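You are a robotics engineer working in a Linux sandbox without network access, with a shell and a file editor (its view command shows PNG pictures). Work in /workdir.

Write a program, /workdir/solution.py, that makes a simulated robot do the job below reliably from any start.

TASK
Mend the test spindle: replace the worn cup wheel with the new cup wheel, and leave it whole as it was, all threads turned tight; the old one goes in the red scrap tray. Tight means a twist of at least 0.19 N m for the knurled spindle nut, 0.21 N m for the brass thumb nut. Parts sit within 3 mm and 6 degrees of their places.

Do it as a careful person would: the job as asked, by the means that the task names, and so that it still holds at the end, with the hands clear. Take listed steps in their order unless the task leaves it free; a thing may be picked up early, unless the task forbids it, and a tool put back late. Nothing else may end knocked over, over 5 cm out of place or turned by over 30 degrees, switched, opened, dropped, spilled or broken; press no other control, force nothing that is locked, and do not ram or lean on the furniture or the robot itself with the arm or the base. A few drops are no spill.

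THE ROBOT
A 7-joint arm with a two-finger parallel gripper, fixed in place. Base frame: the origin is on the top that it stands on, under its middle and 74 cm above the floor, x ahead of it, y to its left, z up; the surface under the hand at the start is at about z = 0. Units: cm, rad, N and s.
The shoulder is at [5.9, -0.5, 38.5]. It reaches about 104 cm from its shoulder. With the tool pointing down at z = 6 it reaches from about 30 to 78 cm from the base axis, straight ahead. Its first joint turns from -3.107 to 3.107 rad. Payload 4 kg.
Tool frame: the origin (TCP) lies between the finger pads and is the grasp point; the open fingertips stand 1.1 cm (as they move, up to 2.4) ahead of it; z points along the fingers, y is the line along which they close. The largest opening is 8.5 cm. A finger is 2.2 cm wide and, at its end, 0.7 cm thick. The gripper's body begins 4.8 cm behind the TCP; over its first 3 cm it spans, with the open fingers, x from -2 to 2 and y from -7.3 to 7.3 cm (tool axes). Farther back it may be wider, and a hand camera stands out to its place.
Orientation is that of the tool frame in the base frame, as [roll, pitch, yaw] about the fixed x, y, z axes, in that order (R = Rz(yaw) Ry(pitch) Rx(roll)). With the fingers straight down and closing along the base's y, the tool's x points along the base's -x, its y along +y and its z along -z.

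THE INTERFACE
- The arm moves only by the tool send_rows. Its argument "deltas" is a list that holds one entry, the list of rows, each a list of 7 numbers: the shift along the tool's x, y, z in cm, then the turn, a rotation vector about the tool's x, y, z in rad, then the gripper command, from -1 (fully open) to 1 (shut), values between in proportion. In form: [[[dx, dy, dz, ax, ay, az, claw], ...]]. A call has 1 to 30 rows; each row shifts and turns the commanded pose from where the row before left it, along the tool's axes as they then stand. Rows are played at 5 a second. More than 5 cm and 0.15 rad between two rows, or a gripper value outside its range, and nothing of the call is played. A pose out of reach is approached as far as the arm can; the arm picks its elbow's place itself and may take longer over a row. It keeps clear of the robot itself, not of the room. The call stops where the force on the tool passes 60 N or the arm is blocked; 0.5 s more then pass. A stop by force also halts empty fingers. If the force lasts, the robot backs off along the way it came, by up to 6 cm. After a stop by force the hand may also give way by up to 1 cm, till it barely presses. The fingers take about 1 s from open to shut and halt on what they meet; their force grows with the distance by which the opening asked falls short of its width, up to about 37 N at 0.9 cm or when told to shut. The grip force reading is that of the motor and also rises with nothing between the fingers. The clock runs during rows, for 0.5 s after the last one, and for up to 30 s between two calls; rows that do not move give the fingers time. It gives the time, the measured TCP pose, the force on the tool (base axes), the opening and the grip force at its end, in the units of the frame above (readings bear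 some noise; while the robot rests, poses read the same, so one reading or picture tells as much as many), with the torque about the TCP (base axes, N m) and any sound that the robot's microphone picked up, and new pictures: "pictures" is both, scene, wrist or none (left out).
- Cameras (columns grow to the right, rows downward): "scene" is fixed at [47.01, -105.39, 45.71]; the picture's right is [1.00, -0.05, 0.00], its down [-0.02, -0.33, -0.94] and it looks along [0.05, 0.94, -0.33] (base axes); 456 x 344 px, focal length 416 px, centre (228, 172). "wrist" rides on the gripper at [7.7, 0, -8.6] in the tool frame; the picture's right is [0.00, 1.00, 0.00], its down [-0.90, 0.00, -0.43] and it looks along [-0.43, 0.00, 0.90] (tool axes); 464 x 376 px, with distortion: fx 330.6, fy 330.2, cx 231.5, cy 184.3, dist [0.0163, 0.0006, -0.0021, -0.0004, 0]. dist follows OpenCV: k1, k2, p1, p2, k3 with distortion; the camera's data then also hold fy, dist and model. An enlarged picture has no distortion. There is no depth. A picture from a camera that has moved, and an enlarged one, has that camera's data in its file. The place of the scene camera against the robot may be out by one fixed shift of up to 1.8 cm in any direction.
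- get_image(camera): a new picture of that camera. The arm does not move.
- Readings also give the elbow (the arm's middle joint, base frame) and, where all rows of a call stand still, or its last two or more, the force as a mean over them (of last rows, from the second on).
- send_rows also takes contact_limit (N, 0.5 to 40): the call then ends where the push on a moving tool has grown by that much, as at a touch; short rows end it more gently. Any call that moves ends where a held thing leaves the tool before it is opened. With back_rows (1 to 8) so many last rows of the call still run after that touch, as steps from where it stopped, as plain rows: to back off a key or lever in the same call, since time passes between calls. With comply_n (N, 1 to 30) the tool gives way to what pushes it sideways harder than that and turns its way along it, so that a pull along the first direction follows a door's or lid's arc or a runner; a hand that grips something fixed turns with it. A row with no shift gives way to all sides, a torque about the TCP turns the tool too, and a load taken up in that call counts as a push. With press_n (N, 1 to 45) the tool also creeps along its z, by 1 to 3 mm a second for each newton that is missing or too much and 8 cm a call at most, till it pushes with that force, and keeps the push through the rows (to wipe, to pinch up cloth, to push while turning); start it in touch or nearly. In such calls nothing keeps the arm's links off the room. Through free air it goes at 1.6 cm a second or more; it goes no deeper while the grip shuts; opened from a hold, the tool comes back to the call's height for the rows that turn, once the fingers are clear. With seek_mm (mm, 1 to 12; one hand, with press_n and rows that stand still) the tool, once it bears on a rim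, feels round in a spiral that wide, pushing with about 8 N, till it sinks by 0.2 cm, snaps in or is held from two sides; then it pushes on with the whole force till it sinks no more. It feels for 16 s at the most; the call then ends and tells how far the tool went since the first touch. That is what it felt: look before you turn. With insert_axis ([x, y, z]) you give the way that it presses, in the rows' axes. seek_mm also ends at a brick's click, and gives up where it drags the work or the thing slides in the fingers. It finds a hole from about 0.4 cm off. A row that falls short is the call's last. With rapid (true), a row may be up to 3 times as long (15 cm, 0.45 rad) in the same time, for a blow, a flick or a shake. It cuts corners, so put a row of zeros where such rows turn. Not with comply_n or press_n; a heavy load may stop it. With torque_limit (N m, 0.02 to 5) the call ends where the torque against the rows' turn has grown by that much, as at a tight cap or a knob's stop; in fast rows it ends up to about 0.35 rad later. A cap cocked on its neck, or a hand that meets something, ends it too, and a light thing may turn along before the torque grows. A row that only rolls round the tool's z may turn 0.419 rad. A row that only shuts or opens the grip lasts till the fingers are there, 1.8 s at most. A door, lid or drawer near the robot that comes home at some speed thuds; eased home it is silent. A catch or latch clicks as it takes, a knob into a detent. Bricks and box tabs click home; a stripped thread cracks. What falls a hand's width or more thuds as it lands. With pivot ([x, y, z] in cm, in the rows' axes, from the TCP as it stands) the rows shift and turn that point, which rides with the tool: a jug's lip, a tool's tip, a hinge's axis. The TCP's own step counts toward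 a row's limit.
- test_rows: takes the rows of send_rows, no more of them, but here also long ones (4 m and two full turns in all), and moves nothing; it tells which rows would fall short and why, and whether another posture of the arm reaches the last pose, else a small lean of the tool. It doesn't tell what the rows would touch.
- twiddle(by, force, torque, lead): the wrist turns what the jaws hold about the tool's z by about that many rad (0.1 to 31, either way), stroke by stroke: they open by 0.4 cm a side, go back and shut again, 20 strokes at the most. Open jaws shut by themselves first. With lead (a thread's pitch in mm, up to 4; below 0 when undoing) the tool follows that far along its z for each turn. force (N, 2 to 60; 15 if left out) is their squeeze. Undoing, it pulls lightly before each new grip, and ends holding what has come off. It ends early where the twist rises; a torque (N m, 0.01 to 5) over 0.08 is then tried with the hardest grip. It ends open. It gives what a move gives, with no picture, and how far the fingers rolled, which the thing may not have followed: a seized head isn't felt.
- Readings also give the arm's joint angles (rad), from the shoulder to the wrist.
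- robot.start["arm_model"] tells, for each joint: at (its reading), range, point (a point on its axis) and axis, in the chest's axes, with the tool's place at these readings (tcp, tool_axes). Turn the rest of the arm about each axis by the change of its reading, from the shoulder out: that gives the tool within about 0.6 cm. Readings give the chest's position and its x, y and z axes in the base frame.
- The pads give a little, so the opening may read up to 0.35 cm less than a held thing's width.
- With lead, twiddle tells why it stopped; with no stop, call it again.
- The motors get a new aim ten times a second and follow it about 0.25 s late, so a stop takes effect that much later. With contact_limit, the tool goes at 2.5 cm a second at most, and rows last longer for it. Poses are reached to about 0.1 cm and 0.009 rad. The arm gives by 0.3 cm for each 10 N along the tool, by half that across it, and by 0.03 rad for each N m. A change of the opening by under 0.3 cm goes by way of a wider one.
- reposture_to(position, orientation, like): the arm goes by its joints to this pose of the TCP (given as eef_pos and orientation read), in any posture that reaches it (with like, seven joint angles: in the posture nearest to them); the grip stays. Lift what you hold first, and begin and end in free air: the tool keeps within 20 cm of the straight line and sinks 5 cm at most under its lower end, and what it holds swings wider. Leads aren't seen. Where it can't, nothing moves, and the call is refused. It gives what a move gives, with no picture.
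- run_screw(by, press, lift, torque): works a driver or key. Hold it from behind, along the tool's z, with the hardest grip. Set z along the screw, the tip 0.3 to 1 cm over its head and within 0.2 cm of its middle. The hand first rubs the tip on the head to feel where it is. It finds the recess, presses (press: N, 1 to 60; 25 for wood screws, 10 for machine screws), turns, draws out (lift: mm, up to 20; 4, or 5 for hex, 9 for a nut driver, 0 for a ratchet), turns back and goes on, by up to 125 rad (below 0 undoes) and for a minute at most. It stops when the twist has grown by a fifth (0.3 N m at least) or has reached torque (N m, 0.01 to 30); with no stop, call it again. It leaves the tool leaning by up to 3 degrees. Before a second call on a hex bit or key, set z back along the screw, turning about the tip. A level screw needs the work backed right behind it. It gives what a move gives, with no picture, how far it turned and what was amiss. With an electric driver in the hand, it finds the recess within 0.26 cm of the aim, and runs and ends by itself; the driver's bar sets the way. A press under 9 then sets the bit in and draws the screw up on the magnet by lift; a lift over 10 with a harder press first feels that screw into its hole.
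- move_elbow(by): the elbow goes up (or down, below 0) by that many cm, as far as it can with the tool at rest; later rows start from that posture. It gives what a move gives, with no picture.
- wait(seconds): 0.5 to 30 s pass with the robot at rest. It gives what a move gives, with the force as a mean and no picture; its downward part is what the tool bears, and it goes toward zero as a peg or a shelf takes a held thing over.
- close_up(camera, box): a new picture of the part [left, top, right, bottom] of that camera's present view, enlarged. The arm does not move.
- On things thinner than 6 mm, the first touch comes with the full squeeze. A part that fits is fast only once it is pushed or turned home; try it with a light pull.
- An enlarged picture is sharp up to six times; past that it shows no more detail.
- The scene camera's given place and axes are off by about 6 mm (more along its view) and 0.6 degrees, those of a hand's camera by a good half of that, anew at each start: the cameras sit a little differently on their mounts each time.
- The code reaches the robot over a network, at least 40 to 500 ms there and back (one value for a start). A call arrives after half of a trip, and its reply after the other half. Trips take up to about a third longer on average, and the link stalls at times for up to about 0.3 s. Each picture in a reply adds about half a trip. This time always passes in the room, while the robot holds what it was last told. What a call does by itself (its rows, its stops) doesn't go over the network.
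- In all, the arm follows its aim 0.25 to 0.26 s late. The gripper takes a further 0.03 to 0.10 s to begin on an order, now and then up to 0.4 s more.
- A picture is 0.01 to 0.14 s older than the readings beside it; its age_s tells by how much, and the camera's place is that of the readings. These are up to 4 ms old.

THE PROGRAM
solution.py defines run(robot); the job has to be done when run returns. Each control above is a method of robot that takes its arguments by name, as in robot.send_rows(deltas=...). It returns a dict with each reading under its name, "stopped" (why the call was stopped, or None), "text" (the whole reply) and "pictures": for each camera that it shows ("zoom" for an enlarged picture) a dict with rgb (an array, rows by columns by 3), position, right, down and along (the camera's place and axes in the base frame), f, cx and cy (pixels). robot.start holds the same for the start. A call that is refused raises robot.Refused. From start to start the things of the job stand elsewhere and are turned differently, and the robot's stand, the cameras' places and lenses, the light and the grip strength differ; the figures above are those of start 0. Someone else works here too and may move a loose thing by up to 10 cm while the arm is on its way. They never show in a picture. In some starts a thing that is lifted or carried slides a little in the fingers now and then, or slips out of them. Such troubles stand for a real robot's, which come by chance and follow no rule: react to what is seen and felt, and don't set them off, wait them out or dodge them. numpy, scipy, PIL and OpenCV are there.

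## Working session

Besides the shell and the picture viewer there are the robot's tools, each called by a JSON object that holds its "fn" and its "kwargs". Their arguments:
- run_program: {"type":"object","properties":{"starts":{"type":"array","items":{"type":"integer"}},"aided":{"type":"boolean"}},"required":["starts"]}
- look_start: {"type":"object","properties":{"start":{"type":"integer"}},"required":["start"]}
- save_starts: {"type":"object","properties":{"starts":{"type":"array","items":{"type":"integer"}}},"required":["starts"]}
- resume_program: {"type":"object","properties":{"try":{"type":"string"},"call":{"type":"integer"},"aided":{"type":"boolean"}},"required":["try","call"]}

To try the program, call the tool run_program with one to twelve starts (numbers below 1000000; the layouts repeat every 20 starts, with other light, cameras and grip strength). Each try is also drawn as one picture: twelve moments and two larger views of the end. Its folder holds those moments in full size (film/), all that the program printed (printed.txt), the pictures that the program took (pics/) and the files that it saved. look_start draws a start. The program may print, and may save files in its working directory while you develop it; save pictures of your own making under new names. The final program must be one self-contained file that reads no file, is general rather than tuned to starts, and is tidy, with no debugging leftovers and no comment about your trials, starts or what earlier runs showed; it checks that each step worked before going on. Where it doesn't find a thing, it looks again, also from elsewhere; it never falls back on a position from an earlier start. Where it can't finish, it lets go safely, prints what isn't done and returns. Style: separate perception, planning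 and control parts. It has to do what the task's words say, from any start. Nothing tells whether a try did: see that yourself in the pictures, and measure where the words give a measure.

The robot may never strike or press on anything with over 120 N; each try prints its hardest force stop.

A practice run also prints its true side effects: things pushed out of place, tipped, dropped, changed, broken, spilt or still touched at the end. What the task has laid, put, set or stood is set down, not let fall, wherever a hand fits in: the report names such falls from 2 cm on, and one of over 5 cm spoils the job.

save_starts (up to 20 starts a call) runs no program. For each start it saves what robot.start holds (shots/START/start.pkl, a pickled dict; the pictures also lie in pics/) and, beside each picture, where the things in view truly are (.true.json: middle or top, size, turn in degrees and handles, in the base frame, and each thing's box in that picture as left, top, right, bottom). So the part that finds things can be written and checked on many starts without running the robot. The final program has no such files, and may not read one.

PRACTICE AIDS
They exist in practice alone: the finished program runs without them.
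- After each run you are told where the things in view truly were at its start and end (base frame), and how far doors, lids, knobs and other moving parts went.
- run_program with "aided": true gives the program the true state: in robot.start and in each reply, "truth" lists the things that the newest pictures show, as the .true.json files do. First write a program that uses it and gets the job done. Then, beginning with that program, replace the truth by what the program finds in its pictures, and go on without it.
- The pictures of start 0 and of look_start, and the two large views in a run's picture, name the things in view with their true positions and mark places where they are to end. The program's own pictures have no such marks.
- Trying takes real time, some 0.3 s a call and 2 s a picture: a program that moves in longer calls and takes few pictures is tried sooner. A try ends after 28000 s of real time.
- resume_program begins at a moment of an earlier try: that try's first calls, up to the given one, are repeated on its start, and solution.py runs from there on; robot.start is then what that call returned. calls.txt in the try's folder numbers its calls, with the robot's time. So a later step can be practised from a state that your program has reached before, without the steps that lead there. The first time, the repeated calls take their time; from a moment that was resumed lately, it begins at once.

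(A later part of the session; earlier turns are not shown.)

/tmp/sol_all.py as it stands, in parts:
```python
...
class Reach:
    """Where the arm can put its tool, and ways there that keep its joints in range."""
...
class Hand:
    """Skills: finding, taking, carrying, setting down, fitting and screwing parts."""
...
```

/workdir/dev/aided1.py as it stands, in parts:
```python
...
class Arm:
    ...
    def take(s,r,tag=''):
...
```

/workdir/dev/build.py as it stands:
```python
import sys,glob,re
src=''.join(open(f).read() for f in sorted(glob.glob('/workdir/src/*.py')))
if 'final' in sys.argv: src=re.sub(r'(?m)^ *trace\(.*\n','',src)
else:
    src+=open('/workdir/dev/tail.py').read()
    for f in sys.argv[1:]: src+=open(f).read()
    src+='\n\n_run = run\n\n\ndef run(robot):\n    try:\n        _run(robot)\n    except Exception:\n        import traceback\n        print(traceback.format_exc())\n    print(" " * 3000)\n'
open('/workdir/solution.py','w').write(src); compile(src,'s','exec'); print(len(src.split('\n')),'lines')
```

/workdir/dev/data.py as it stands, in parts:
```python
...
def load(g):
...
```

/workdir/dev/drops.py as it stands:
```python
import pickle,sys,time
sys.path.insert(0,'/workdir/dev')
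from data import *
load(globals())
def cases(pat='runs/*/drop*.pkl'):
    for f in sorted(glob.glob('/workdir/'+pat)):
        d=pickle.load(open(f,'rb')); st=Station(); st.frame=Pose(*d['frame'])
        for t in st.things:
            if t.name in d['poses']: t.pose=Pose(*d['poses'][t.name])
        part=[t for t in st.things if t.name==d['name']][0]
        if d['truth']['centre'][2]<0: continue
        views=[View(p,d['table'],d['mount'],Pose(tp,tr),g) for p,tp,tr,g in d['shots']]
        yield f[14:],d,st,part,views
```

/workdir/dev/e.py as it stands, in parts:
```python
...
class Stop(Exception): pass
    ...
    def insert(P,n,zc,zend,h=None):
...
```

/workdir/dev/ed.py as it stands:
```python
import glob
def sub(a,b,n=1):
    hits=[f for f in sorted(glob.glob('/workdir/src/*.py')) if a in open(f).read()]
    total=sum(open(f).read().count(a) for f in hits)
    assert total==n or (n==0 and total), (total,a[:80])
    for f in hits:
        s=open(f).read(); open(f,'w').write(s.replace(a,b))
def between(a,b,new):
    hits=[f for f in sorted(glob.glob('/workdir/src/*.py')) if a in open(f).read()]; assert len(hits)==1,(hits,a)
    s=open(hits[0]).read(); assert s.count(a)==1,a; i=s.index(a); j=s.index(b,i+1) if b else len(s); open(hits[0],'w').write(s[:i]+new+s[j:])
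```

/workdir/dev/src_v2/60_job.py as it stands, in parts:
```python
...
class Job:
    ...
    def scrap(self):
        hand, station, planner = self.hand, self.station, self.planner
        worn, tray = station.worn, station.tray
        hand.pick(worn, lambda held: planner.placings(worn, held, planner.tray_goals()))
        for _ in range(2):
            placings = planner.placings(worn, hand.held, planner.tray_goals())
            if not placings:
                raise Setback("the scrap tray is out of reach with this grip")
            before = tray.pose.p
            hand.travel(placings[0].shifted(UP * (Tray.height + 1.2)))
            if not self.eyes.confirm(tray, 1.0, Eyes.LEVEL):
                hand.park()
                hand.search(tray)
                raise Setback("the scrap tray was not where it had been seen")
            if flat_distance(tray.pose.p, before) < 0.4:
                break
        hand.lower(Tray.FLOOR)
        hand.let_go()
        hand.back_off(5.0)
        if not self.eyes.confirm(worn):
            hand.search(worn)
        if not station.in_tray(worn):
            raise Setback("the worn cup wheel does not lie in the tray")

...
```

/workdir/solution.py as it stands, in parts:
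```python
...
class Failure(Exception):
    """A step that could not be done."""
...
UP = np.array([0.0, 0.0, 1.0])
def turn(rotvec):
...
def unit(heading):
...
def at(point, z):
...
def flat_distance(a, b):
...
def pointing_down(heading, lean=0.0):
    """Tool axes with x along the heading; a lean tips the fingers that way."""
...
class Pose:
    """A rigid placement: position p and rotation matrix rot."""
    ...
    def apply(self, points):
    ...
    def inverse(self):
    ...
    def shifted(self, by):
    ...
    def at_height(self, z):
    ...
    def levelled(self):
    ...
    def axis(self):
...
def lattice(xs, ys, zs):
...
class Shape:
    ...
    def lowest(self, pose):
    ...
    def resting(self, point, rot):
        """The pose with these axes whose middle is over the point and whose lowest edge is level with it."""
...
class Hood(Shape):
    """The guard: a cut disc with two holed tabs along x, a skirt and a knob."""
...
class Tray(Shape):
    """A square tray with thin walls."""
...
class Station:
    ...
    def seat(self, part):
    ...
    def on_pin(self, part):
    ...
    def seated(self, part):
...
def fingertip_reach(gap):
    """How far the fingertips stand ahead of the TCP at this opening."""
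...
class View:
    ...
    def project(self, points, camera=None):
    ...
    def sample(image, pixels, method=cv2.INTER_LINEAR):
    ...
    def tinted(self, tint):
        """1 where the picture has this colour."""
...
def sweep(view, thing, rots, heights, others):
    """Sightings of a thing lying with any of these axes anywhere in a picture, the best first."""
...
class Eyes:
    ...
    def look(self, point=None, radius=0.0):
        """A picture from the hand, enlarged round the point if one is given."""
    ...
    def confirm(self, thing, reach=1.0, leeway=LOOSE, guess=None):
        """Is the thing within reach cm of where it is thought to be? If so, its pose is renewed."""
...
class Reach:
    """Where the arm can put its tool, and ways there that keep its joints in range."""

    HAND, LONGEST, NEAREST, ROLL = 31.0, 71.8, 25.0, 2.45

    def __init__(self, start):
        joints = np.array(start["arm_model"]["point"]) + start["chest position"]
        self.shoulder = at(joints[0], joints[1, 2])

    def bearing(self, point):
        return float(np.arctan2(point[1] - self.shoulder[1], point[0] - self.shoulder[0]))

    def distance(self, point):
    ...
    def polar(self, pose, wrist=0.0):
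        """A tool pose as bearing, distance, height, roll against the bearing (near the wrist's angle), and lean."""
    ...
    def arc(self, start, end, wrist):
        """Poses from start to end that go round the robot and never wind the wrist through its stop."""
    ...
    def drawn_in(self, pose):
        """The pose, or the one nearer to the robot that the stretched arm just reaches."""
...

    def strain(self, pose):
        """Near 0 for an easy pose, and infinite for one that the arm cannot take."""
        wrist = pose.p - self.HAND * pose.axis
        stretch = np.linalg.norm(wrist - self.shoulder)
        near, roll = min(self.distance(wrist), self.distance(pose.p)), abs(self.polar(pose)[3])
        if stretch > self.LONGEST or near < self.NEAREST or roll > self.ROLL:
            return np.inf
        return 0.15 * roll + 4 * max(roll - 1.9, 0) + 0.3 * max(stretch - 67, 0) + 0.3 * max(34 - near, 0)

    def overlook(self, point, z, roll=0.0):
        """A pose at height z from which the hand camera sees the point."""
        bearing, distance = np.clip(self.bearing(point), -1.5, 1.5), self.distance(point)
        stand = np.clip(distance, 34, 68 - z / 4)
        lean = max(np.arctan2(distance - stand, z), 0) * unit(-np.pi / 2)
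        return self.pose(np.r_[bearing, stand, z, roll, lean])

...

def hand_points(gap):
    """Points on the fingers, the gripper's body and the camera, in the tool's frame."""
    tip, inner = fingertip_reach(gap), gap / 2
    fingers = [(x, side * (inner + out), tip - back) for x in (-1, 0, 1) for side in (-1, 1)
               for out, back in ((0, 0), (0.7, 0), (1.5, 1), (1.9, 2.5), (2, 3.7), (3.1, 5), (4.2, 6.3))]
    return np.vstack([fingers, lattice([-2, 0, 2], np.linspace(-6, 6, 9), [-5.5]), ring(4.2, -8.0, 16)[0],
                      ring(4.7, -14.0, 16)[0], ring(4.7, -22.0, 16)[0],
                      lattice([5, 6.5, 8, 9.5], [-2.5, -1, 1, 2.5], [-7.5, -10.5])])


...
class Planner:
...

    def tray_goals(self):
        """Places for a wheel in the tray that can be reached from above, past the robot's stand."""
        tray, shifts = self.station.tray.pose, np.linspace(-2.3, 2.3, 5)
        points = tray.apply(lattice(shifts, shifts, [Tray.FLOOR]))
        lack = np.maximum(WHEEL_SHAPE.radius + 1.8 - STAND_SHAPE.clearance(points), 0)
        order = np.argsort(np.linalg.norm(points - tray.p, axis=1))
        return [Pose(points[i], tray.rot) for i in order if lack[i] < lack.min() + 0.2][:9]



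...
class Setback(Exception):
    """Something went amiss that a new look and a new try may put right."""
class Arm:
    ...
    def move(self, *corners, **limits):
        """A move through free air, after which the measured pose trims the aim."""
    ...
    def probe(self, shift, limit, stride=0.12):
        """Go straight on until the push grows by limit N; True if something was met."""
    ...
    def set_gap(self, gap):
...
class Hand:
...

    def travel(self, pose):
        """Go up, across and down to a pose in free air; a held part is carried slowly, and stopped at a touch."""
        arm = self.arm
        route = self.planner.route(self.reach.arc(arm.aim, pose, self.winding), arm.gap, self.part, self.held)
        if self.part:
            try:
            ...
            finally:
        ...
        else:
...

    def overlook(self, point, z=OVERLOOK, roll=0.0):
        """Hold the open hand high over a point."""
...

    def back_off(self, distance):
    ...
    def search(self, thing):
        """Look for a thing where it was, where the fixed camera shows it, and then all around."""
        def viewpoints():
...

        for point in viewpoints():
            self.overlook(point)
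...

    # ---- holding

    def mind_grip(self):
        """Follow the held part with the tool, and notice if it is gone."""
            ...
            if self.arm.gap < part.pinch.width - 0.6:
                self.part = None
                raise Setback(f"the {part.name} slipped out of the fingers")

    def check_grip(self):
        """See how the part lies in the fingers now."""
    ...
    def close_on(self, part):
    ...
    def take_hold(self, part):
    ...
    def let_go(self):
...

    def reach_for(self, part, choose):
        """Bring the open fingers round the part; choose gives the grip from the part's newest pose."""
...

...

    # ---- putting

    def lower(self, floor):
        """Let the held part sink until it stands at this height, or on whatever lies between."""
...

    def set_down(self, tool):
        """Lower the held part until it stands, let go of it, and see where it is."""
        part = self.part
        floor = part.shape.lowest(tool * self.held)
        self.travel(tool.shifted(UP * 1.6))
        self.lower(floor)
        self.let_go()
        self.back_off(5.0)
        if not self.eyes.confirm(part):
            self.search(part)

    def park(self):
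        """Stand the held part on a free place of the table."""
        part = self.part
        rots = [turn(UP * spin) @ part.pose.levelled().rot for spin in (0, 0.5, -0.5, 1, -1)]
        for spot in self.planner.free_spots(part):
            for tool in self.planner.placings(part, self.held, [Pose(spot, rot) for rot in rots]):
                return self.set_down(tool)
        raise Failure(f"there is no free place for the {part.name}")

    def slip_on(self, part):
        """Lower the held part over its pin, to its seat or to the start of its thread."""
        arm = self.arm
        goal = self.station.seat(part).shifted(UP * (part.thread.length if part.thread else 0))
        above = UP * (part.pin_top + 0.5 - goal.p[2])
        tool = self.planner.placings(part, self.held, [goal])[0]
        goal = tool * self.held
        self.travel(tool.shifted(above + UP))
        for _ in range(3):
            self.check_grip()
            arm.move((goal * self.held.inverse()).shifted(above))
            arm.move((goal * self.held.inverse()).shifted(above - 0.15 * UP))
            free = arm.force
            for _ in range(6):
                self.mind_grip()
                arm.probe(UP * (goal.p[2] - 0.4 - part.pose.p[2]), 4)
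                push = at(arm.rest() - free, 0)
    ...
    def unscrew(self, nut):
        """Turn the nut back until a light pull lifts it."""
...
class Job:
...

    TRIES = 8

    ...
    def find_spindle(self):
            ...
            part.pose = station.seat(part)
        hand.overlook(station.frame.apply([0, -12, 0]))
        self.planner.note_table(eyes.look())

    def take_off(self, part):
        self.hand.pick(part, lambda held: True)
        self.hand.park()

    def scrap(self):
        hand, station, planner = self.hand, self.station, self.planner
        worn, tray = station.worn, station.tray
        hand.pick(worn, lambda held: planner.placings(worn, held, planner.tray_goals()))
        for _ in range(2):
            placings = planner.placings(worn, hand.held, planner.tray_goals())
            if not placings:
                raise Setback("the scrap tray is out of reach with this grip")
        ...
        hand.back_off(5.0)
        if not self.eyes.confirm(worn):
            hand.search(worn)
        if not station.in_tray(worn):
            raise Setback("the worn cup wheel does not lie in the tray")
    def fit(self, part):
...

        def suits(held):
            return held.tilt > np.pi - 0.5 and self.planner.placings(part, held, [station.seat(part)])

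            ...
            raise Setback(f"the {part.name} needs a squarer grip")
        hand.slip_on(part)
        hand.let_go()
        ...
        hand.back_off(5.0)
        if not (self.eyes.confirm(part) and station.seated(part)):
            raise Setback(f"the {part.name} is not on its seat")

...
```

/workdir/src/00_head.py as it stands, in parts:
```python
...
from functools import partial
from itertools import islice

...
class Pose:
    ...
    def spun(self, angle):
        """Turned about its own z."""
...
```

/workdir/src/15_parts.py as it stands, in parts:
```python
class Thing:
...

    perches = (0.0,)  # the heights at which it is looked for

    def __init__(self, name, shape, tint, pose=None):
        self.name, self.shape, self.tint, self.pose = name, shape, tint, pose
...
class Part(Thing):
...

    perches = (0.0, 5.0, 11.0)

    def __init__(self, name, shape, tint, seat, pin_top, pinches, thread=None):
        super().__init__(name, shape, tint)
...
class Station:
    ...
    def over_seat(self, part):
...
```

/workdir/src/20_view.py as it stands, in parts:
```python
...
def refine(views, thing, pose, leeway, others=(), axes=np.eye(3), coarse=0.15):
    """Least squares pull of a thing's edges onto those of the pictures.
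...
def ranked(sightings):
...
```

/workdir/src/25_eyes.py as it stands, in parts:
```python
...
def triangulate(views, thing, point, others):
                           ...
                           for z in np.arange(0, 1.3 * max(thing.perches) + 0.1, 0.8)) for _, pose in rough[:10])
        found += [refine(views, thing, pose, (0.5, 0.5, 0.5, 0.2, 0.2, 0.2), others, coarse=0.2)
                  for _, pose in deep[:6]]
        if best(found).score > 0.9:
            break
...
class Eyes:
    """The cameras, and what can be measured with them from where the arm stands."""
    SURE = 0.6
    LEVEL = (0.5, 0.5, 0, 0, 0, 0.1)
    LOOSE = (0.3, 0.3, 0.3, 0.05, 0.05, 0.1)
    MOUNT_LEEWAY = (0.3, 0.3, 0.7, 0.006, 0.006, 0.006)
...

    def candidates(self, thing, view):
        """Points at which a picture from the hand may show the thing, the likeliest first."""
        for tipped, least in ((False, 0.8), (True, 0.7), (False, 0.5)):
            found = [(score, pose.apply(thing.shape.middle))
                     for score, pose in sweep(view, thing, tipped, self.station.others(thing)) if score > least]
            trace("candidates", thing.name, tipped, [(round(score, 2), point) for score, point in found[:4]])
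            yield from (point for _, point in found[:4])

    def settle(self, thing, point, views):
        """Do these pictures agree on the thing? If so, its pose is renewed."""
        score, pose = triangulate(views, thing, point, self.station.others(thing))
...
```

```bash
cd /workdir; cat > /tmp/e3.py <<'E'
import sys; sys.path.insert(0,'/workdir/dev')
from ed import *
between('    def candidates(self','    def settle','''    def candidates(self, thing, view):
        """Points at which a picture from the hand may show the thing, the likeliest first."""
        others = self.station.others(thing)
        found = list(sweep(view, thing, False, others))
        yield from (pose.apply(thing.shape.middle) for score, pose in found if score > 0.85)
        if thing.pose:
            found += sweep(view, thing, True, others)
        yield from (pose.apply(thing.shape.middle) for score, pose in ranked(found) if score > 0.55)

''')
sub('''    HAND, LONGEST, NEAREST, ROLL = 31.0, 71.8, 25.0, 2.45
''','''    UPPER_ARM, FOREARM, HAND = 42.1, 31.4, 31.0
    LONGEST, NEAREST, BEND, ROLL = 71.8, 25.0, 1.8, 2.45
''')
between('    def strain(self','    def overlook(self, point, z, roll','''    def strain(self, pose):
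        """Near 0 for an easy pose, and infinite for one that the arm cannot take."""
        wrist, slant = pose.p - self.HAND * pose.axis, np.pi - pose.tilt
        stretch, near = np.linalg.norm(wrist - self.shoulder), min(self.distance(wrist), self.distance(pose.p))
        if stretch > self.LONGEST or near < self.NEAREST or slant > 1.2:
            return np.inf
        dip = np.arccos((self.FOREARM ** 2 + stretch ** 2 - self.UPPER_ARM ** 2) / (2 * self.FOREARM * stretch))
        forearm = turn(dip * unit(self.bearing(wrist) + np.pi / 2)) @ (wrist - self.shoulder) / stretch
        roll = abs(self.polar(pose)[3]) + 0.6 * max(slant - 0.3, 0)
        if forearm @ pose.axis < np.cos(self.BEND) or roll > self.ROLL:
            return np.inf
        return (0.15 * roll + 4 * max(roll - 1.9, 0) + 0.3 * max(stretch - 67, 0) + 0.3 * max(34 - near, 0)
                + 3 * slant + 10 * abs(pose.rot[2, 1]))

''')
between('def hand_points(gap)','    def tray_goals','''def hand_blocks(gap, shut=None):
    """The hand's half at y > 0 as boxes (low and high corner, tool frame), with what the fingers sweep to shut."""
    tip, inner = fingertip_reach(gap), gap / 2
    finger = [((-side, (shut or gap) / 2, tip - far), (side, inner + thick, tip - near)) for near, far, side, thick in
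              ((0, 0.5, 1.1, 0.9), (0.5, 1.7, 1.1, 1.4), (1.7, 3.8, 1.2, 1.9), (3.8, 5, 1.8, 3), (5, 7, 2, 4))]
    knuckles = ((-2.5, 0, -10), (2.5, min(inner + 5, 7.8), -4.5))
    body = ((-4.2, 0, -14), (4.2, 4.2, -7.6))
    plug_and_camera = ((-5.8, 0, -14), (10.2, 2.2, -7.6))
    wrist = [((-5.2, 0, -17), (8, 5.2, -13.5)), ((-5.2, 0, -24), (5.2, 5.2, -17)), ((-7, 0, -36), (7, 7, -24))]
    return np.array([*finger, knuckles, body, plug_and_camera, *wrist])


def hand_points(gap):
    return np.vstack([lattice(*(np.linspace(a, b, int((b - a) / 3) + 2) for a, b in block.T))
                      for block in hand_blocks(gap)])


def clearances(blocks, tool, points):
    """For each box of the hand, its distance from the nearest of the points; below 0 if that lies inside."""
    local = tool.inverse().apply(points)
    local[:, 1] = abs(local[:, 1])
    local = local[(abs(local[:, 0] - 2) < 12) & (local[:, 1] < 10)].T
    return np.maximum(blocks[:, 0, :, None] - local, local - blocks[:, 1, :, None]).max(axis=1).min(axis=1, initial=9)


class Planner:
    """Chooses places, grips and routes from what has been seen of the bench."""

    PAD = 1.5  # how far ahead of the TCP the pads pinch
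    CELL, HALF = 0.5, 120.0
    TILTS = (0.0, 0.3, 0.5, 1.62, 1.85)  # at which a part may be set down: to end upright, or else on its side

    def __init__(self, station, reach):
        self.station, self.reach = station, reach
        span = np.arange(-self.HALF, self.HALF + self.CELL / 2, self.CELL)
        self.cells = lattice(span, span, [0.0]).reshape(len(span), len(span), 3)
        self.bare = np.zeros(self.cells.shape[:2], bool)
        self.failed_grips = []

    # ---- the map of the bench

    def note_table(self, view):
        """Mark what the picture shows as bare table."""
        seen = view.sample(view.tinted("table"), view.project(self.cells), cv2.INTER_NEAREST)
        self.bare |= cv2.morphologyEx(seen, cv2.MORPH_OPEN, np.ones((7, 7), np.uint8)).astype(bool)

    def note_under(self, points):
        """Mark the table under and just round a known thing, given by points of its surface."""
        covered = np.zeros(self.bare.shape, np.uint8)
        cv2.fillConvexPoly(covered, cv2.convexHull(np.int32(np.c_[self._index(points)[::-1]])), 1)
        self.bare |= self._widened(covered).astype(bool)

    def _index(self, points):
        cells = np.clip(np.round((points[..., :2] + self.HALF) / self.CELL), 0, len(self.cells) - 1).astype(int)
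        return cells[..., 1], cells[..., 0]

    def _distances(self, point):
        return np.linalg.norm(self.cells - at(point, 0), axis=2)

    @staticmethod
    def _widened(heights):
        return cv2.dilate(heights, cv2.getStructuringElement(cv2.MORPH_ELLIPSE, (9, 9)))

    def ground(self):
        """Heights of the unknown: what was not seen bare counts as low, but as a tall card behind the spindle."""
        behind = self.station.frame.inverse().apply(self.cells)[..., 1]
        return np.float32(np.where(self.bare, 0, np.clip(2.5 * (behind - 13), 2.5, 27)))

    def obstacles(self, without):
        """Points on all that is known, but for one thing."""
        station = self.station
        return np.vstack([station.frame.apply(station.body),
                          *(thing.pose.apply(thing.shape.skin) for thing in station.others(without))])

    def relief(self, without):
        heights, points = self.ground(), self.obstacles(without)
        np.maximum.at(heights, self._index(points), points[:, 2])
        return heights

    def on_bench(self, thing, point):
        """Could the thing lie here, or is this a picture of it on the card?"""
        return self.ground()[self._distances(point) < thing.shape.radius + 2].min(initial=99) < 8

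    # ---- routes

    def route(self, across, gap, part=None, held=None):
        """The poses raised clear of everything: a held part stays low, and an empty hand well above loose things."""
        points, relief = hand_points(gap), self._widened(self.relief(part))
        if part:
            points = np.vstack([points, held.apply(part.shape.skin)])
        swept = np.array([pose.at_height(0).apply(points) for pose in across])
        needed = maximum_filter1d((relief[self._index(swept)] - swept[..., 2]).max(axis=1) + 1.6, 3)
        if part:
            heights = np.minimum(np.maximum.accumulate(needed), np.maximum.accumulate(needed[::-1])[::-1])
        else:
            cruise = max(needed.max(), 15 * (flat_distance(across[0].p, across[-1].p) > 3))
            heights = [max(pose.p[2], cruise) for pose in across]
        return [self.reach.drawn_in(pose.at_height(z)) for pose, z in zip(across, heights)]

    def hood_passage(self):
        """The hood's way from over its pins to the front. Turned half round, it passes low with its open side."""
        return [self.station.frame * Pose([0, y, z]).spun(np.pi)
                for y, z in ((0, self.station.hood.pin_top + 0.7), (0, 10.7), (-6, 10.7), (-6.3, 5.9), (-12.5, 5.9))]

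    # ---- grips and places

    def _ranked(self, part, options):
        """The tool poses among (pose, cost) that the arm can take without touching anything, the easiest first."""
        options = [(pose, cost + self.reach.strain(pose)) for pose, cost in options]
        options = [(pose, cost) for pose, cost in options if cost < np.inf]
        if not options:
            return []
        blocks, hand = hand_blocks(part.opening, part.pinch.width), hand_points(part.opening)
        ground, obstacles, rated = self.ground(), self.obstacles(part), []
        for pose, cost in options:
            points = pose.apply(hand)
            sunk = (ground[self._index(points)] - points[:, 2]).max()
            clear = clearances(blocks, pose, obstacles)
            if points[:, 2].min() > -0.1 and sunk < 2.7 and clear.min() > -0.3:
                crowding = 40 * np.maximum(0.2 - clear, 0).sum() + 0.5 * np.maximum(2 - clear, 0).sum()
                rated.append((cost + crowding + max(sunk, 0), pose))
        return [pose for _, pose in sorted(rated, key=lambda entry: entry[0])]

    def grips(self, part):
        """Tool poses that pinch the part, one for each kind of hold; a square one comes before a slanted one."""
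        pose, pinch, holds, options = part.pose, part.pinch, {}, []
        if not part.shape.repeat:
            pose = Pose(pose.p, turn(UP * np.arctan2(pose.axis[1], pose.axis[0])) @ turn([0, pose.tilt, 0]))
        floor, tips = part.shape.lowest(pose), lattice([-1.1, 1.1], np.array([-0.5, 0.5]) * part.opening, [2.4])
        leans = np.arange(-20, 20) * np.pi / 20
        for spin, out, lean in lattice(np.arange(24) * np.pi / 12, np.unique([-pinch.out, pinch.out]), leans):
            grip = Pose(UP * pinch.height, pointing_down(spin, lean)) * Pose([0, out, -self.PAD])
            tool = pose * grip.shifted(UP * max(pinch.height - 0.9 - grip.apply(tips)[:, 2].min(), 0))
            lack = max(floor + 0.25 - tool.apply(tips)[:, 2].min(), 0)
            if lack < 1.3:
                tool = tool.shifted(UP * lack)
                askew = 6 * (part.shape.repeat and abs(np.cos(spin)) > 0.1)
                slanted = (30 if self.station.on_pin(part) else 8) * (lean != 0)
                failures = sum(np.linalg.norm(tool.apply(tips) - other.apply(tips)) < 3 for other in self.failed_grips)
                options.append((tool, askew + slanted + 4 * lack + 10 * failures))
                holds[tool] = (out, lean, spin * part.shape.repeat)
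        firsts = {}
        for tool in self._ranked(part, options):
            firsts.setdefault(holds[tool], tool)
        return list(firsts.values())

    def placings(self, part, held, goals):
        """Tool poses that put the held part at one of the goals, turned any way if it is round."""
        spins = [0.0] if part.shape.repeat else np.arange(24) * np.pi / 12
        backs = [Pose(np.zeros(3)).spun(spin) * held.inverse() for spin in spins]
        return self._ranked(part, [(goal * back, 0.3 * rank) for rank, goal in enumerate(goals) for back in backs])

    def free_spots(self, part):
        """Bare places within easy reach and clear of everything else, the handiest first."""
        station = self.station
        near = part.middle
        if part is station.hood:
            near = station.frame.apply([-14, -19, 0])
        elif flat_distance(near, station.frame.p) < 5:
            near = station.frame.apply([0, -8, 0])
        room = cv2.distanceTransform(np.uint8(self._widened(self.relief(part)) <= 0), cv2.DIST_L2, 5) * self.CELL
        spare = np.where(room > 0, room + 1.5, 0) - min(part.shape.radius, Hood.DISC)
        out, behind = self._distances(self.reach.shoulder), station.frame.inverse().apply(self.cells)[..., 1]
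        cost = self._distances(near) + 10 * np.maximum(4.0 - spare, 0) + 3 * np.maximum(abs(out - 50) - 12, 0)
        cost[(spare < 1) | (out < 33) | (out > 66 + part.pinch.out) | (behind > 3) | (self.cells[..., 0] < 12)] = np.inf
        cost[self._distances(station.tray.pose.p) < Tray.radius] = np.inf
        spots = []
        while len(spots) < 6 and np.isfinite(cost.min()):
            spots.append(self.cells[np.unravel_index(cost.argmin(), cost.shape)])
            cost[self._distances(spots[-1]) < 7] = np.inf
        return spots

    def resting_places(self, part):
        """Groups of poses in which the part can be left on the table, from the best to the worst."""
        spots = self.free_spots(part)
        for tilt in self.TILTS[:1] if part.shape.repeat else self.TILTS:
            for spot in spots:
                if part.shape.repeat:
                    headings = part.pose.levelled().heading + np.array([0, 0.5, -0.5, 1, -1, 1.6, -1.6, 2.3, -2.3, 3])
                else:
                    headings = self.reach.bearing(spot) + np.array([0, 3.1, 0.4, -0.4, 2.7, -2.7] if tilt else [0])
                yield [part.shape.resting(spot, turn(UP * heading) @ turn([tilt, 0, 0])) for heading in headings]

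''')
between('    def travel(self, pose)','    def overlook(self, point, z=OVER','''    def carry(self, *poses):
        """Take the held part slowly through these poses of the tool, and stop at a touch."""
        try:
            self.arm.move(*poses, contact_limit=8)
        finally:
            self.mind_grip()

    def travel(self, pose):
        """Go up, across and down to a pose in free air."""
        arm = self.arm
        route = self.planner.route(self.reach.arc(arm.aim, pose, self.winding), arm.gap, self.part, self.held)
        if self.part:
            self.carry(*route, pose)
        else:
            arm.move(route[0], *route)
            if np.linalg.norm(route[-1].p - pose.p) > 0.05:
                arm.move(pose, contact_limit=10)

    def steer(self, places):
        """Bring the held part to each of these poses in turn, by a straight way and a turn about its axis."""
        for place in places:
            self.check_grip()
            back = self.held.inverse()
            angle = self.winding - self.reach.polar(place * back)[3]
            turns = np.linspace(angle, 0, 25) if abs(angle) > 1 else [0]
            self.carry(*(place.spun(left) * back for left in turns))

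''')
between('        for point in viewpoints():','    # ---- holding','''        tried = []

        def worth_a_look(point):
            return self.planner.on_bench(thing, point) and all(flat_distance(point, other) > 1.5 for other in tried)

        for viewpoint in viewpoints():
            self.overlook(viewpoint)
            view = self.eyes.look()
            self.planner.note_table(view)
            for point in islice(filter(worth_a_look, self.eyes.candidates(thing, view)), 3):
                tried.append(point)
                if self.examine(thing, viewpoint, point):
                    self.planner.note_under(thing.pose.apply(thing.shape.skin))
                    return
        raise Failure(f"the {thing.name} is nowhere to be seen")

    def examine(self, thing, viewpoint, point):
        """Is it the thing that shows at this point from over the viewpoint? Pictures from two more sides tell."""
        self.overlook(viewpoint)
        views = [self.eyes.look(point, 1.3 * thing.shape.radius + 1.5)]
        for roll in (1.3, -1.3):
            self.overlook(point, 27, roll)
            views.append(self.eyes.look(point, 1.3 * thing.shape.radius + 4))
        return self.eyes.settle(thing, point, views)

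    def locate(self, thing):
        if thing.lost or not self.eyes.confirm(thing):
            self.search(thing)

''')
sub('''                self.part = None
                raise Setback(f"the {part.name} slipped''','''                self.part, part.lost = None, True
                raise Setback(f"the {part.name} slipped''')
between('    def reach_for(self','    # ---- putting','''    def reach_for(self, part, grip):
        """Bring the open fingers round the part, after a last look at it from close by."""
        arm, before = self.arm, part.pose
        self.travel(self.reach.drawn_in(grip * Pose([0, 0, -4.5])))
        arm.set_gap(part.opening)
        part.lost = not self.eyes.confirm(part)
        if part.lost or np.linalg.norm(part.middle - before.apply(part.shape.middle)) > 0.6:
            raise Setback(f"the {part.name} is not where it was seen")
        if not self.station.on_pin(part):
            grip = part.pose * before.inverse() * grip
        arm.move(grip * Pose([0, 0, -3.0]))
        if arm.probe(3.0 * grip.axis, 6, stride=0.5) and np.linalg.norm(arm.tool.p - grip.p) > 0.4:
            raise Setback(f"the fingers met something on their way to the {part.name}")

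    def choose_grip(self, part, goals):
        """The best grip that can put the part at one of the goals, or else at a better resting place."""
        part.pinch = part.pinches[-1 if part.upside_down else 0]
        grips = self.planner.grips(part)
        for group in chain([goals], self.planner.resting_places(part)):
            for grip in grips:
                if self.suits(part, grip.inverse() * part.pose, group):
                    return grip
        return None

    def suits(self, part, held, goals):
        """Can this hold put the part at one of the goals? On the spindle, it has to be square and free to turn."""
        station, placings = self.station, partial(self.planner.placings, part, held)
        to_seat = any(goal.p[2] > station.BASE_TOP for goal in goals)
        if to_seat and held.tilt < np.pi - 0.13:
            return False
        if part is station.hood and (to_seat or station.over_seat(part)):
            if not all(placings([place]) for place in self.planner.hood_passage()):
                return False
        return bool(placings(goals))

    def pick(self, part, goals=()):
        """Take the part, from its pin or wherever it lies, if possible with a hold that suits the goals."""
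        if part.lost:
            self.search(part)
        if part.thread and self.station.on_pin(part):
            self.unscrew(part)
        else:
            grip = self.choose_grip(part, goals)
            if grip is None:
                self.make_room(part)
                raise Setback(f"the {part.name} was hemmed in")
            self.planner.failed_grips.append(grip)
            self.reach_for(part, grip)
            self.close_on(part)
            self.take_hold(part)
            self.planner.failed_grips.clear()
        rise = part.pin_top + 0.6 - part.pose.p[2] if self.station.on_pin(part) else 1.0
        caught = self.arm.probe(UP * rise, 20, stride=0.45)
        self.mind_grip()
        if caught:
            raise Setback(f"the {part.name} caught as it was lifted")

    def make_room(self, part):
        """Move a loose part that keeps the fingers from this one."""
        for other in self.station.others(part):
            close = flat_distance(other.middle, part.middle) < other.shape.radius + part.shape.radius + 1.5
            if close and isinstance(other, Part) and other.pose.p[2] < 0.2:
                self.pick(other)
                self.park()
                return
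        raise Failure(f"the fingers cannot get at the {part.name}")

    def fetch(self, part, goals):
        """Take the part with a hold that suits the goals, setting it down in between where that takes a new grip."""
        for _ in range(5):
            self.pick(part, goals)
            if self.suits(part, self.held, goals):
                return
            self.park()
        raise Failure(f"no fitting hold on the {part.name} was found")

''')
sub('from itertools import islice','from itertools import chain, islice')
between('    def set_down(self','        for _ in range(3):\n            self.check_grip()','''    def set_down(self, tool):
        """Lower the held part until it stands, let go of it, and see where it is."""
        part, goal = self.part, tool * self.held
        self.travel(tool.shifted(UP * 1.6))
        self.lower(part.shape.lowest(goal))
        self.let_go()
        self.back_off(5.0)
        part.lost = goal.tilt > 0.1
        self.locate(part)

    def park(self):
        """Leave the held part on a free place of the table, upright if this hold allows."""
        part = self.part
        for goals in self.planner.resting_places(part):
            placings = self.planner.placings(part, self.held, goals)
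            if placings:
                self.set_down(placings[0])
                return
        raise Failure(f"there is no free place for the {part.name}")

    def slip_on(self, part):
        """Lower the held part over its pin, to its seat or to the start of its thread."""
        arm = self.arm
        goal = self.station.seat(part).shifted(UP * (part.thread.length if part.thread else 0))
        above = UP * (part.pin_top + 0.5 - goal.p[2])
        tool = self.planner.placings(part, self.held, [goal])[0]
        goal = tool * self.held
        if part is self.station.hood:
            *passage, entry = self.planner.hood_passage()
            if not self.station.over_seat(part):
                self.travel(entry * self.held.inverse())
                self.steer([entry, *reversed(passage)])
            self.steer([goal.at_height(passage[0].p[2])])
        else:
            self.travel(tool.shifted(above + UP))
''')
sub('''        hand.overlook(station.frame.apply([0, -12, 0]))
''','''        self.planner.note_under(station.frame.apply(station.body))
        hand.overlook(station.frame.apply([0, -14, 0]))
''')
between('    def take_off(self','        for _ in range(2):\n            placings','''    def take_off(self, part):
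        self.hand.pick(part)
        if part is self.station.hood and self.station.over_seat(part):
            self.hand.steer(self.planner.hood_passage())
        self.hand.park()

    def scrap(self):
        hand, station, planner = self.hand, self.station, self.planner
        worn, tray = station.worn, station.tray
        hand.fetch(worn, planner.tray_goals())
''')
sub('''        if not self.eyes.confirm(worn):
            hand.search(worn)
''','''        hand.locate(worn)
''')
between('''
        def suits(held):''','        hand.slip_on(part)','''        hand.fetch(part, [station.seat(part)])
''')
sub('''        if not (self.eyes.confirm(part) and station.seated(part)):
            raise Setback(f"the {part.name} is not on its seat")''','''        hand.locate(part)
        if not station.seated(part):
            raise Setback(f"the {part.name} is not on its seat")''')
sub('TRIES = 8','TRIES = 10')
E
python /tmp/e3.py; python dev/build.py; python -m pyflakes solution.py 2>&1 | head
```

```text
1662 lines
python3.13: No module named pyflakes
```

{"fn": "run_program", "kwargs": {"starts": [0,4,13], "aided": true}}

```text
start 0: the program ran to its end; ended at 80 s after 36 calls; force stops 0; side effects: none; picture: runs/019_start0/film.png
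truly, at the start (base frame, cm): new cup wheel middle [37.1, 10.9, 2.0], turned -85.0 degrees; wheel flange middle [46.0, -13.4, 8.5], turned -45.0 degrees; wheel hood middle [47.1, -12.3, 10.5], turned -45.0 degrees; knurled spindle nut middle [46.0, -13.4, 10.9], turned -45.0 degrees; brass thumb nut middle [51.8, -19.2, 13.9], turned -45.0 degrees; worn cup wheel middle [46.0, -13.4, 8.0], turned -45.0 degrees; scrap top [72.5, -37.8, 0.4], turned -45.0 degrees; spindle leaflet middle [60.5, 15.7, 13.3], turned -45.0 degrees
truly, at the end (base frame, cm): new cup wheel middle [37.1, 10.9, 2.0], turned -85.0 degrees; wheel flange middle [46.0, -13.4, 8.5], turned -45.0 degrees; wheel hood middle [47.1, -12.3, 10.5], turned -45.0 degrees; knurled spindle nut middle [46.0, -13.4, 10.9], turned -45.0 degrees; brass thumb nut middle [51.8, -19.2, 13.9], turned -45.0 degrees; worn cup wheel middle [46.0, -13.4, 8.0], turned -45.0 degrees; scrap top [72.5, -37.8, 0.4], turned -45.0 degrees; spindle leaflet middle [60.5, 15.7, 13.3], turned -45.0 degrees

start 4: the program ran to its end; ended at 72 s after 36 calls; force stops 0; side effects: none; picture: runs/019_start4/film.png
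truly, at the start (base frame, cm): new cup wheel middle [72.8, 22.0, 2.0], turned -125.0 degrees; wheel flange middle [48.0, 26.9, 8.5], turned 180.0 degrees; wheel hood middle [48.0, 25.4, 10.5], turned 180.0 degrees; knurled spindle nut middle [48.0, 26.9, 10.9], turned 180.0 degrees; brass thumb nut middle [39.8, 26.9, 13.9], turned 180.0 degrees; worn cup wheel middle [48.0, 26.9, 8.0], turned 180.0 degrees; scrap top [12.0, 25.4, 0.4], turned 180.0 degrees; welded test plate middle [22.0, 47.9, 0.7], turned -176.0 degrees; red scrap tray middle [12.0, 25.4, 1.5], turned 180.0 degrees
truly, at the end (base frame, cm): new cup wheel middle [72.8, 22.0, 2.0], turned -125.0 degrees; wheel flange middle [48.0, 26.9, 8.5], turned 180.0 degrees; wheel hood middle [48.0, 25.4, 10.5], turned 180.0 degrees; knurled spindle nut middle [48.0, 26.9, 10.9], turned 180.0 degrees; brass thumb nut middle [39.8, 26.9, 13.9], turned 180.0 degrees; worn cup wheel middle [48.0, 26.9, 8.0], turned 180.0 degrees; scrap top [12.0, 25.4, 0.4], turned 180.0 degrees; spindle leaflet middle [53.0, -1.9, 13.3], turned -178.0 degrees

start 13: the program ran to its end; ended at 73 s after 37 calls; force stops 0; side effects: none; picture: runs/019_start13/film.png
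truly, at the start (base frame, cm): new cup wheel middle [86.4, -18.1, 2.0], turned -45.0 degrees; wheel flange middle [48.0, -23.1, 8.5], turned 180.0 degrees; wheel hood middle [48.0, -24.6, 10.5], turned 180.0 degrees; knurled spindle nut middle [48.0, -23.1, 10.9], turned 180.0 degrees; brass thumb nut middle [39.8, -23.1, 13.9], turned 180.0 degrees; worn cup wheel middle [48.0, -23.1, 8.0], turned 180.0 degrees; scrap top [12.0, -24.6, 0.4], turned 180.0 degrees; spindle leaflet middle [39.3, -49.2, 13.3], turned -180.0 degrees
truly, at the end (base frame, cm): new cup wheel middle [86.4, -18.1, 2.0], turned -45.0 degrees; wheel flange middle [48.0, -23.1, 8.5], turned 180.0 degrees; wheel hood middle [48.0, -24.6, 10.5], turned 180.0 degrees; knurled spindle nut middle [48.0, -23.1, 10.9], turned 180.0 degrees; brass thumb nut middle [39.8, -23.1, 13.9], turned 180.0 degrees; worn cup wheel middle [48.0, -23.1, 8.0], turned 180.0 degrees; scrap top [12.0, -24.6, 0.4], turned 180.0 degrees
```

```bash
cd /workdir; for s in 0 4 13; do grep -vE "^[0-9]" runs/019_start$s/printed.txt | cut -c1-200 | tail -12; done
```

```text
    ~~~~~~~~~~~~^^^^^^
  File "solution.py", line 1450, in unscrew
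    self.reach_for(nut, lambda: Pose(at(seat.p, nut.pose.p[2] + grip_height),
    ~~~~~~~~~~~~~~^^^^^^^^^^^^^^^^^^^^^^^^^^^^^^^^^^^^^^^^^^^^^^^^^^^^^^^^^^^
                                     pointing_down(self.reach.bearing(seat.p))))
                                     ^^^^^^^^^^^^^^^^^^^^^^^^^^^^^^^^^^^^^^^^^^^
  File "solution.py", line 1294, in reach_for
    self.travel(self.reach.drawn_in(grip * Pose([0, 0, -4.5])))
                                    ~~~~~^~~~~~~~~~~~~~~~~~~~
TypeError: unsupported operand type(s) for *: 'function' and 'Pose'

                                                                                                                                                                                                        
    ~~~~~~~~~~~~^^^^^^
  File "solution.py", line 1450, in unscrew
    self.reach_for(nut, lambda: Pose(at(seat.p, nut.pose.p[2] + grip_height),
    ~~~~~~~~~~~~~~^^^^^^^^^^^^^^^^^^^^^^^^^^^^^^^^^^^^^^^^^^^^^^^^^^^^^^^^^^^
                                     pointing_down(self.reach.bearing(seat.p))))
                                     ^^^^^^^^^^^^^^^^^^^^^^^^^^^^^^^^^^^^^^^^^^^
  File "solution.py", line 1294, in reach_for
    self.travel(self.reach.drawn_in(grip * Pose([0, 0, -4.5])))
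                                    ~~~~~^~~~~~~~~~~~~~~~~~~~
TypeError: unsupported operand type(s) for *: 'function' and 'Pose'

                                                                                                                                                                                                        
    ~~~~~~~~~~~~^^^^^^
  File "solution.py", line 1450, in unscrew
    self.reach_for(nut, lambda: Pose(at(seat.p, nut.pose.p[2] + grip_height),
    ~~~~~~~~~~~~~~^^^^^^^^^^^^^^^^^^^^^^^^^^^^^^^^^^^^^^^^^^^^^^^^^^^^^^^^^^^
                                     pointing_down(self.reach.bearing(seat.p))))
                                     ^^^^^^^^^^^^^^^^^^^^^^^^^^^^^^^^^^^^^^^^^^^
  File "solution.py", line 1294, in reach_for
    self.travel(self.reach.drawn_in(grip * Pose([0, 0, -4.5])))
                                    ~~~~~^~~~~~~~~~~~~~~~~~~~
TypeError: unsupported operand type(s) for *: 'function' and 'Pose'

                                                                                                                                                                                                        
```

```bash
cd /workdir; cat > /tmp/e4.py <<'E'
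import sys; sys.path.insert(0,'/workdir/dev')
from ed import *
between('        self.reach_for(nut, lambda','        z, lead = max(nut','''        self.reach_for(nut, Pose(at(seat.p, nut.pose.p[2] + grip_height), pointing_down(self.reach.bearing(seat.p))))
''')
E
python /tmp/e4.py; python dev/build.py; cat > dev/l.sh <<'E'
#!/bin/bash
# usage: l.sh NNN [extra-regex]
for d in /workdir/runs/$1*; do echo "== ${d##*/}"; grep -E "Trying|Stopped|Done|Error|heard|## DROP|## LANDED${2:+|$2}" $d/printed.txt | sed -E 's/^([0-9.]+) ([a-z_<]+) .* q [-0-9.]+ [-0-9.]+ /\1 \2 /; s/settle<examine<search[a-z_<]*//; s/^Done.*/Done/; s/ Not done.*//; s/ +/ /g' | cut -c1-150; done
E
chmod +x dev/l.sh; dev/l.sh 019 settle; cat > dev/t15.py <<'E'
import sys; sys.path.insert(0,'dev')
from drops import *
trace=lambda *a:None
def mk(f,d,st):
    s=pickle.load(open(f'shots/{int(f.split("start")[1].split("/")[0])%20}/start.pkl','rb'))
    h=Hand.__new__(Hand); h.station=st; h.reach=Reach(s); h.planner=Planner(st,h.reach); h.planner.bare=d['bare']; h.planner.note_under(st.frame.apply(st.body)); return h
if __name__=='__main__':
  for f,d,st,part,views in cases():
    h=mk(f,d,st); c=np.array(d['truth']['centre'])
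    e=Eyes.__new__(Eyes); e.station=st; ok=e.settle(part,c,[views[1],views[3],views[5]])
    out=f'{f[4:-4]} {part.name[:7]} {ok} tilt {np.degrees(part.pose.tilt):.0f}'
    goals=[st.seat(part)]
    for o in (st.knurled,st.flange):
        if part is st.worn and st.on_pin(o): print('?')
    for k in range(4):
        t0=time.time(); g=h.choose_grip(part,goals)
        if g is None: out+=' NOGRIP'; break
        held=g.inverse()*part.pose; out+=f' | grip slant {np.pi-g.tilt:.2f} cam {g.rot[2,0]:+.1f} roll {h.reach.polar(g)[3]:.1f} ({time.time()-t0:.0f}s)'
        if h.suits(part,held,goals): out+=' FIT'; break
        for gs in h.planner.resting_places(part):
            P=h.planner.placings(part,held,gs)
            if P: break
        part.pose=P[0]*held; out+=f' put slant {np.pi-P[0].tilt:.2f} roll {h.reach.polar(P[0])[3]:.1f} tilt {part.pose.tilt:.2f} at {st.frame.inverse().apply(part.middle).round()[:2]}'
        if part.pose.tilt<0.7: part.pose=part.pose.levelled().at_height(0)
    print(out,flush=True)
E
python dev/t15.py
```

```text
1661 lines
== 019_start0
 # settle scrap tray 0.95 [ 72.58 -37.81 -0.33] tilt 1.9 head 44.9
 # settle new cup wheel 0.91 [37.05 10.83 0.19] tilt 0.4 head 0.3
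TypeError: unsupported operand type(s) for *: 'function' and 'Pose'
== 019_start13
 # settle scrap tray 0.97 [ 12.01 -24.6 -0.29] tilt 1.4 head 88.2
 # settle new cup wheel 0.92 [ 86.39 -18.08 -0. ] tilt 0.2 head 0.2
TypeError: unsupported operand type(s) for *: 'function' and 'Pose'
== 019_start4
 # settle scrap tray 0.95 [12.16 25.24 -0.08] tilt 1.8 head 0.2
 # settle new cup wheel 0.94 [72.73 22.02 0.13] tilt 0.1 head 0.5
TypeError: unsupported operand type(s) for *: 'function' and 'Pose'
  # settle settle knurled spindle nut 0.82 [43.71 -4.51  2.23] tilt 178.5 head 0.0
start10/drop3 knurled True tilt 178 | grip slant 0.62 cam +0.6 roll 0.8 (1s) put slant 1.03 roll 1.2 tilt 1.62 at [  9. -27.] | grip slant 0.73 cam -0.4 roll -1.4 (0s) put slant 1.10 roll -1.1 tilt 0.00 at [  9. -27.] | grip slant 0.00 cam +0.0 roll -1.5 (0s) FIT
  # settle settle brass thumb nut 0.96 [38.36 22.3   0.19] tilt 3.1 head -0.0
start11/drop1 brass t True tilt 0 | grip slant 0.63 cam +0.6 roll -1.0 (0s) put slant 0.63 roll -1.2 tilt 0.00 at [18. -4.] | grip slant 0.00 cam -0.0 roll -0.1 (0s) FIT
  # settle settle brass thumb nut 0.96 [60.81 21.75  1.9 ] tilt 177.7 head 0.0
start12/drop1 brass t True tilt 178 | grip slant 0.45 cam -0.4 roll -1.7 (1s) put slant 1.05 roll 1.1 tilt 1.62 at [19. -2.] | grip slant 0.52 cam -0.5 roll 1.1 (0s) put slant 1.10 roll 1.3 tilt 0.00 at [19. -2.] | grip slant 0.00 cam +0.0 roll 0.0 (0s) FIT
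  # settle settle wheel flange 0.96 [57.55 17.53  0.12] tilt 0.8 head 0.0
start12/drop4 wheel f True tilt 0 | grip slant 0.00 cam +0.0 roll -0.2 (0s) FIT
  # settle settle wheel flange 0.97 [58.27 16.89 -0.02] tilt 0.4 head 0.1
start12/drop5 wheel f True tilt 0 | grip slant 0.00 cam +0.0 roll 0.1 (0s) FIT
  # settle settle worn cup wheel 0.94 [57.48 26.6   0.63] tilt 7.9 head 0.2
start12/drop6 worn cu True tilt 8 | grip slant 0.14 cam -0.1 roll -1.1 (0s) FIT
  # settle settle brass thumb nut 0.97 [35.86 27.3   0.89] tilt 1.4 head 0.0
start2/drop1 brass t True tilt 0 | grip slant 0.63 cam +0.6 roll -1.0 (0s) put slant 0.63 roll -1.3 tilt 0.00 at [19. -3.] | grip slant 0.00 cam -0.0 roll -0.2 (0s) FIT
  # settle settle wheel flange 0.98 [ 57.29 -16.61   5.15] tilt 0.9 head 0.1
start3/drop4 wheel f True tilt 0 | grip slant 0.00 cam +0.0 roll 1.5 (0s) FIT
  # settle settle brass thumb nut 0.95 [21.59 27.63  0.35] tilt 2.2 head 0.0
start4/drop1 brass t True tilt 0 | grip slant 0.00 cam +0.0 roll 0.5 (0s) FIT
  # settle settle knurled spindle nut 0.88 [41.62 41.82  1.99] tilt 91.9 head 179.1
start4/drop3 knurled True tilt 92 | grip slant 0.91 cam +0.4 roll 0.9 (0s) put slant 0.80 roll 1.5 tilt 0.30 at [ 15. -13.] | grip slant 0.00 cam -0.0 roll 0.2 (0s) FIT
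  # settle settle brass thumb nut 0.97 [29.72 26.51  1.87] tilt 179.0 head -0.0
start7/drop1 brass t True tilt 179 | grip slant 0.47 cam -0.4 roll 1.1 (1s) put slant 1.08 roll -1.4 tilt 1.62 at [18. -3.] | grip slant 0.58 cam -0.5 roll -1.5 (0s) put slant 1.10 roll -1.6 tilt 0.00 at [ 18. -10.] | grip slant 0.00 cam +0.0 roll 0.1 (0s) FIT
  # settle settle knurled spindle nut 0.96 [ 42.89 -16.45   5.01] tilt 0.9 head -0.0
start8/drop3 knurled True tilt 0 | grip slant 0.00 cam +0.0 roll -1.3 (0s) FIT
```

```bash
cd /workdir; cat > /tmp/e5.py <<'E'
import sys; sys.path.insert(0,'/workdir/dev')
from ed import *
sub('''        found += [refine(views, thing, pose, (0.5, 0.5, 0.5, 0.2, 0.2, 0.2), others, coarse=0.2)
                  for _, pose in deep[:6]]
''','''        found += [refine(views, thing, pose, thing.leeway, others, coarse=0.2) for _, pose in deep[:6]]
''')
sub('''    perches = (0.0,)  # the heights at which it is looked for
''','''    perches = (0.0,)  # the heights at which it is looked for
    leeway = (0.5, 0.5, 0, 0, 0, 0.1)  # by how much a rough sighting may be out, along and about x, y and z
''')
sub('''    perches = (0.0, 5.0, 11.0)
''','''    perches = (0.0, 5.0, 11.0)
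    leeway = (0.5, 0.5, 0.5, 0.2, 0.2, 0.2)
''')
sub('    LEVEL = (0.5, 0.5, 0, 0, 0, 0.1)\n','')
sub('Eyes.LEVEL','tray.leeway')
E
python /tmp/e5.py; python dev/build.py
```

```text
1661 lines
```

{"fn": "run_program", "kwargs": {"starts": [0,4,13], "aided": true}}

```text
start 0: the program ran to its end; ended at 572 s after 229 calls; force stops 0; side effects: none; picture: runs/020_start0/film.png
truly, at the start (base frame, cm): new cup wheel middle [37.1, 10.9, 2.0], turned -85.0 degrees; wheel flange middle [46.0, -13.4, 8.5], turned -45.0 degrees; wheel hood middle [47.1, -12.3, 10.5], turned -45.0 degrees; knurled spindle nut middle [46.0, -13.4, 10.9], turned -45.0 degrees; brass thumb nut middle [51.8, -19.2, 13.9], turned -45.0 degrees; worn cup wheel middle [46.0, -13.4, 8.0], turned -45.0 degrees; scrap top [72.5, -37.8, 0.4], turned -45.0 degrees; spindle leaflet middle [60.5, 15.7, 13.3], turned -45.0 degrees
truly, at the end (base frame, cm): new cup wheel middle [37.1, 10.9, 2.0], turned -85.0 degrees; wheel flange middle [34.5, -39.6, 1.3], turned -114.0 degrees; wheel hood middle [32.0, -28.0, 5.2], turned 135.0 degrees; knurled spindle nut middle [47.4, -33.5, 1.1], turned -149.0 degrees; brass thumb nut middle [59.1, -26.7, 0.9], turned -146.0 degrees; worn cup wheel middle [71.8, -37.0, 2.4], turned 29.0 degrees; scrap top [72.5, -37.8, 0.4], turned -45.0 degrees; red scrap tray middle [72.5, -37.8, 1.5], turned -45.0 degrees; welded test plate middle [49.6, -46.6, 0.7], turned -41.0 degrees

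start 4: the program ran to its end; ended at 1010 s after 452 calls; force stops 0; side effects: none; picture: runs/020_start4/film.png
truly, at the start (base frame, cm): new cup wheel middle [72.8, 22.0, 2.0], turned -125.0 degrees; wheel flange middle [48.0, 26.9, 8.5], turned 180.0 degrees; wheel hood middle [48.0, 25.4, 10.5], turned 180.0 degrees; knurled spindle nut middle [48.0, 26.9, 10.9], turned 180.0 degrees; brass thumb nut middle [39.8, 26.9, 13.9], turned 180.0 degrees; worn cup wheel middle [48.0, 26.9, 8.0], turned 180.0 degrees; scrap top [12.0, 25.4, 0.4], turned 180.0 degrees; welded test plate middle [22.0, 47.9, 0.7], turned -176.0 degrees; red scrap tray middle [12.0, 25.4, 1.5], turned 180.0 degrees
truly, at the end (base frame, cm): new cup wheel middle [48.0, 26.8, 8.0], turned -66.0 degrees; wheel flange middle [48.0, 26.9, 8.5], turned -90.0 degrees; wheel hood middle [48.0, 25.5, 10.5], turned 180.0 degrees; knurled spindle nut middle [48.0, 26.9, 10.9], turned -62.0 degrees; brass thumb nut middle [39.8, 26.9, 13.9], turned -89.0 degrees; worn cup wheel middle [14.3, 27.4, 2.4], turned -150.0 degrees; scrap top [12.0, 25.4, 0.4], turned 180.0 degrees; spindle leaflet middle [53.0, -1.9, 13.3], turned -178.0 degrees

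start 13: the program ran to its end; ended at 1126 s after 513 calls; force stops 0; side effects: none; picture: runs/020_start13/film.png
truly, at the start (base frame, cm): new cup wheel middle [86.4, -18.1, 2.0], turned -45.0 degrees; wheel flange middle [48.0, -23.1, 8.5], turned 180.0 degrees; wheel hood middle [48.0, -24.6, 10.5], turned 180.0 degrees; knurled spindle nut middle [48.0, -23.1, 10.9], turned 180.0 degrees; brass thumb nut middle [39.8, -23.1, 13.9], turned 180.0 degrees; worn cup wheel middle [48.0, -23.1, 8.0], turned 180.0 degrees; scrap top [12.0, -24.6, 0.4], turned 180.0 degrees; spindle leaflet middle [39.3, -49.2, 13.3], turned -180.0 degrees
truly, at the end (base frame, cm): new cup wheel middle [48.0, -23.2, 8.0], turned 22.0 degrees; wheel flange middle [48.1, -23.1, 8.5], turned 74.0 degrees; wheel hood middle [48.0, -24.6, 10.5], turned -180.0 degrees; knurled spindle nut middle [48.0, -23.1, 10.9], turned 77.0 degrees; brass thumb nut middle [39.8, -23.1, 13.9], turned 33.0 degrees; worn cup wheel middle [12.0, -24.7, 2.4], turned -177.0 degrees; scrap top [12.0, -24.6, 0.4], turned 180.0 degrees; spindle leaflet middle [39.3, -49.2, 13.3], turned -180.0 degrees
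```

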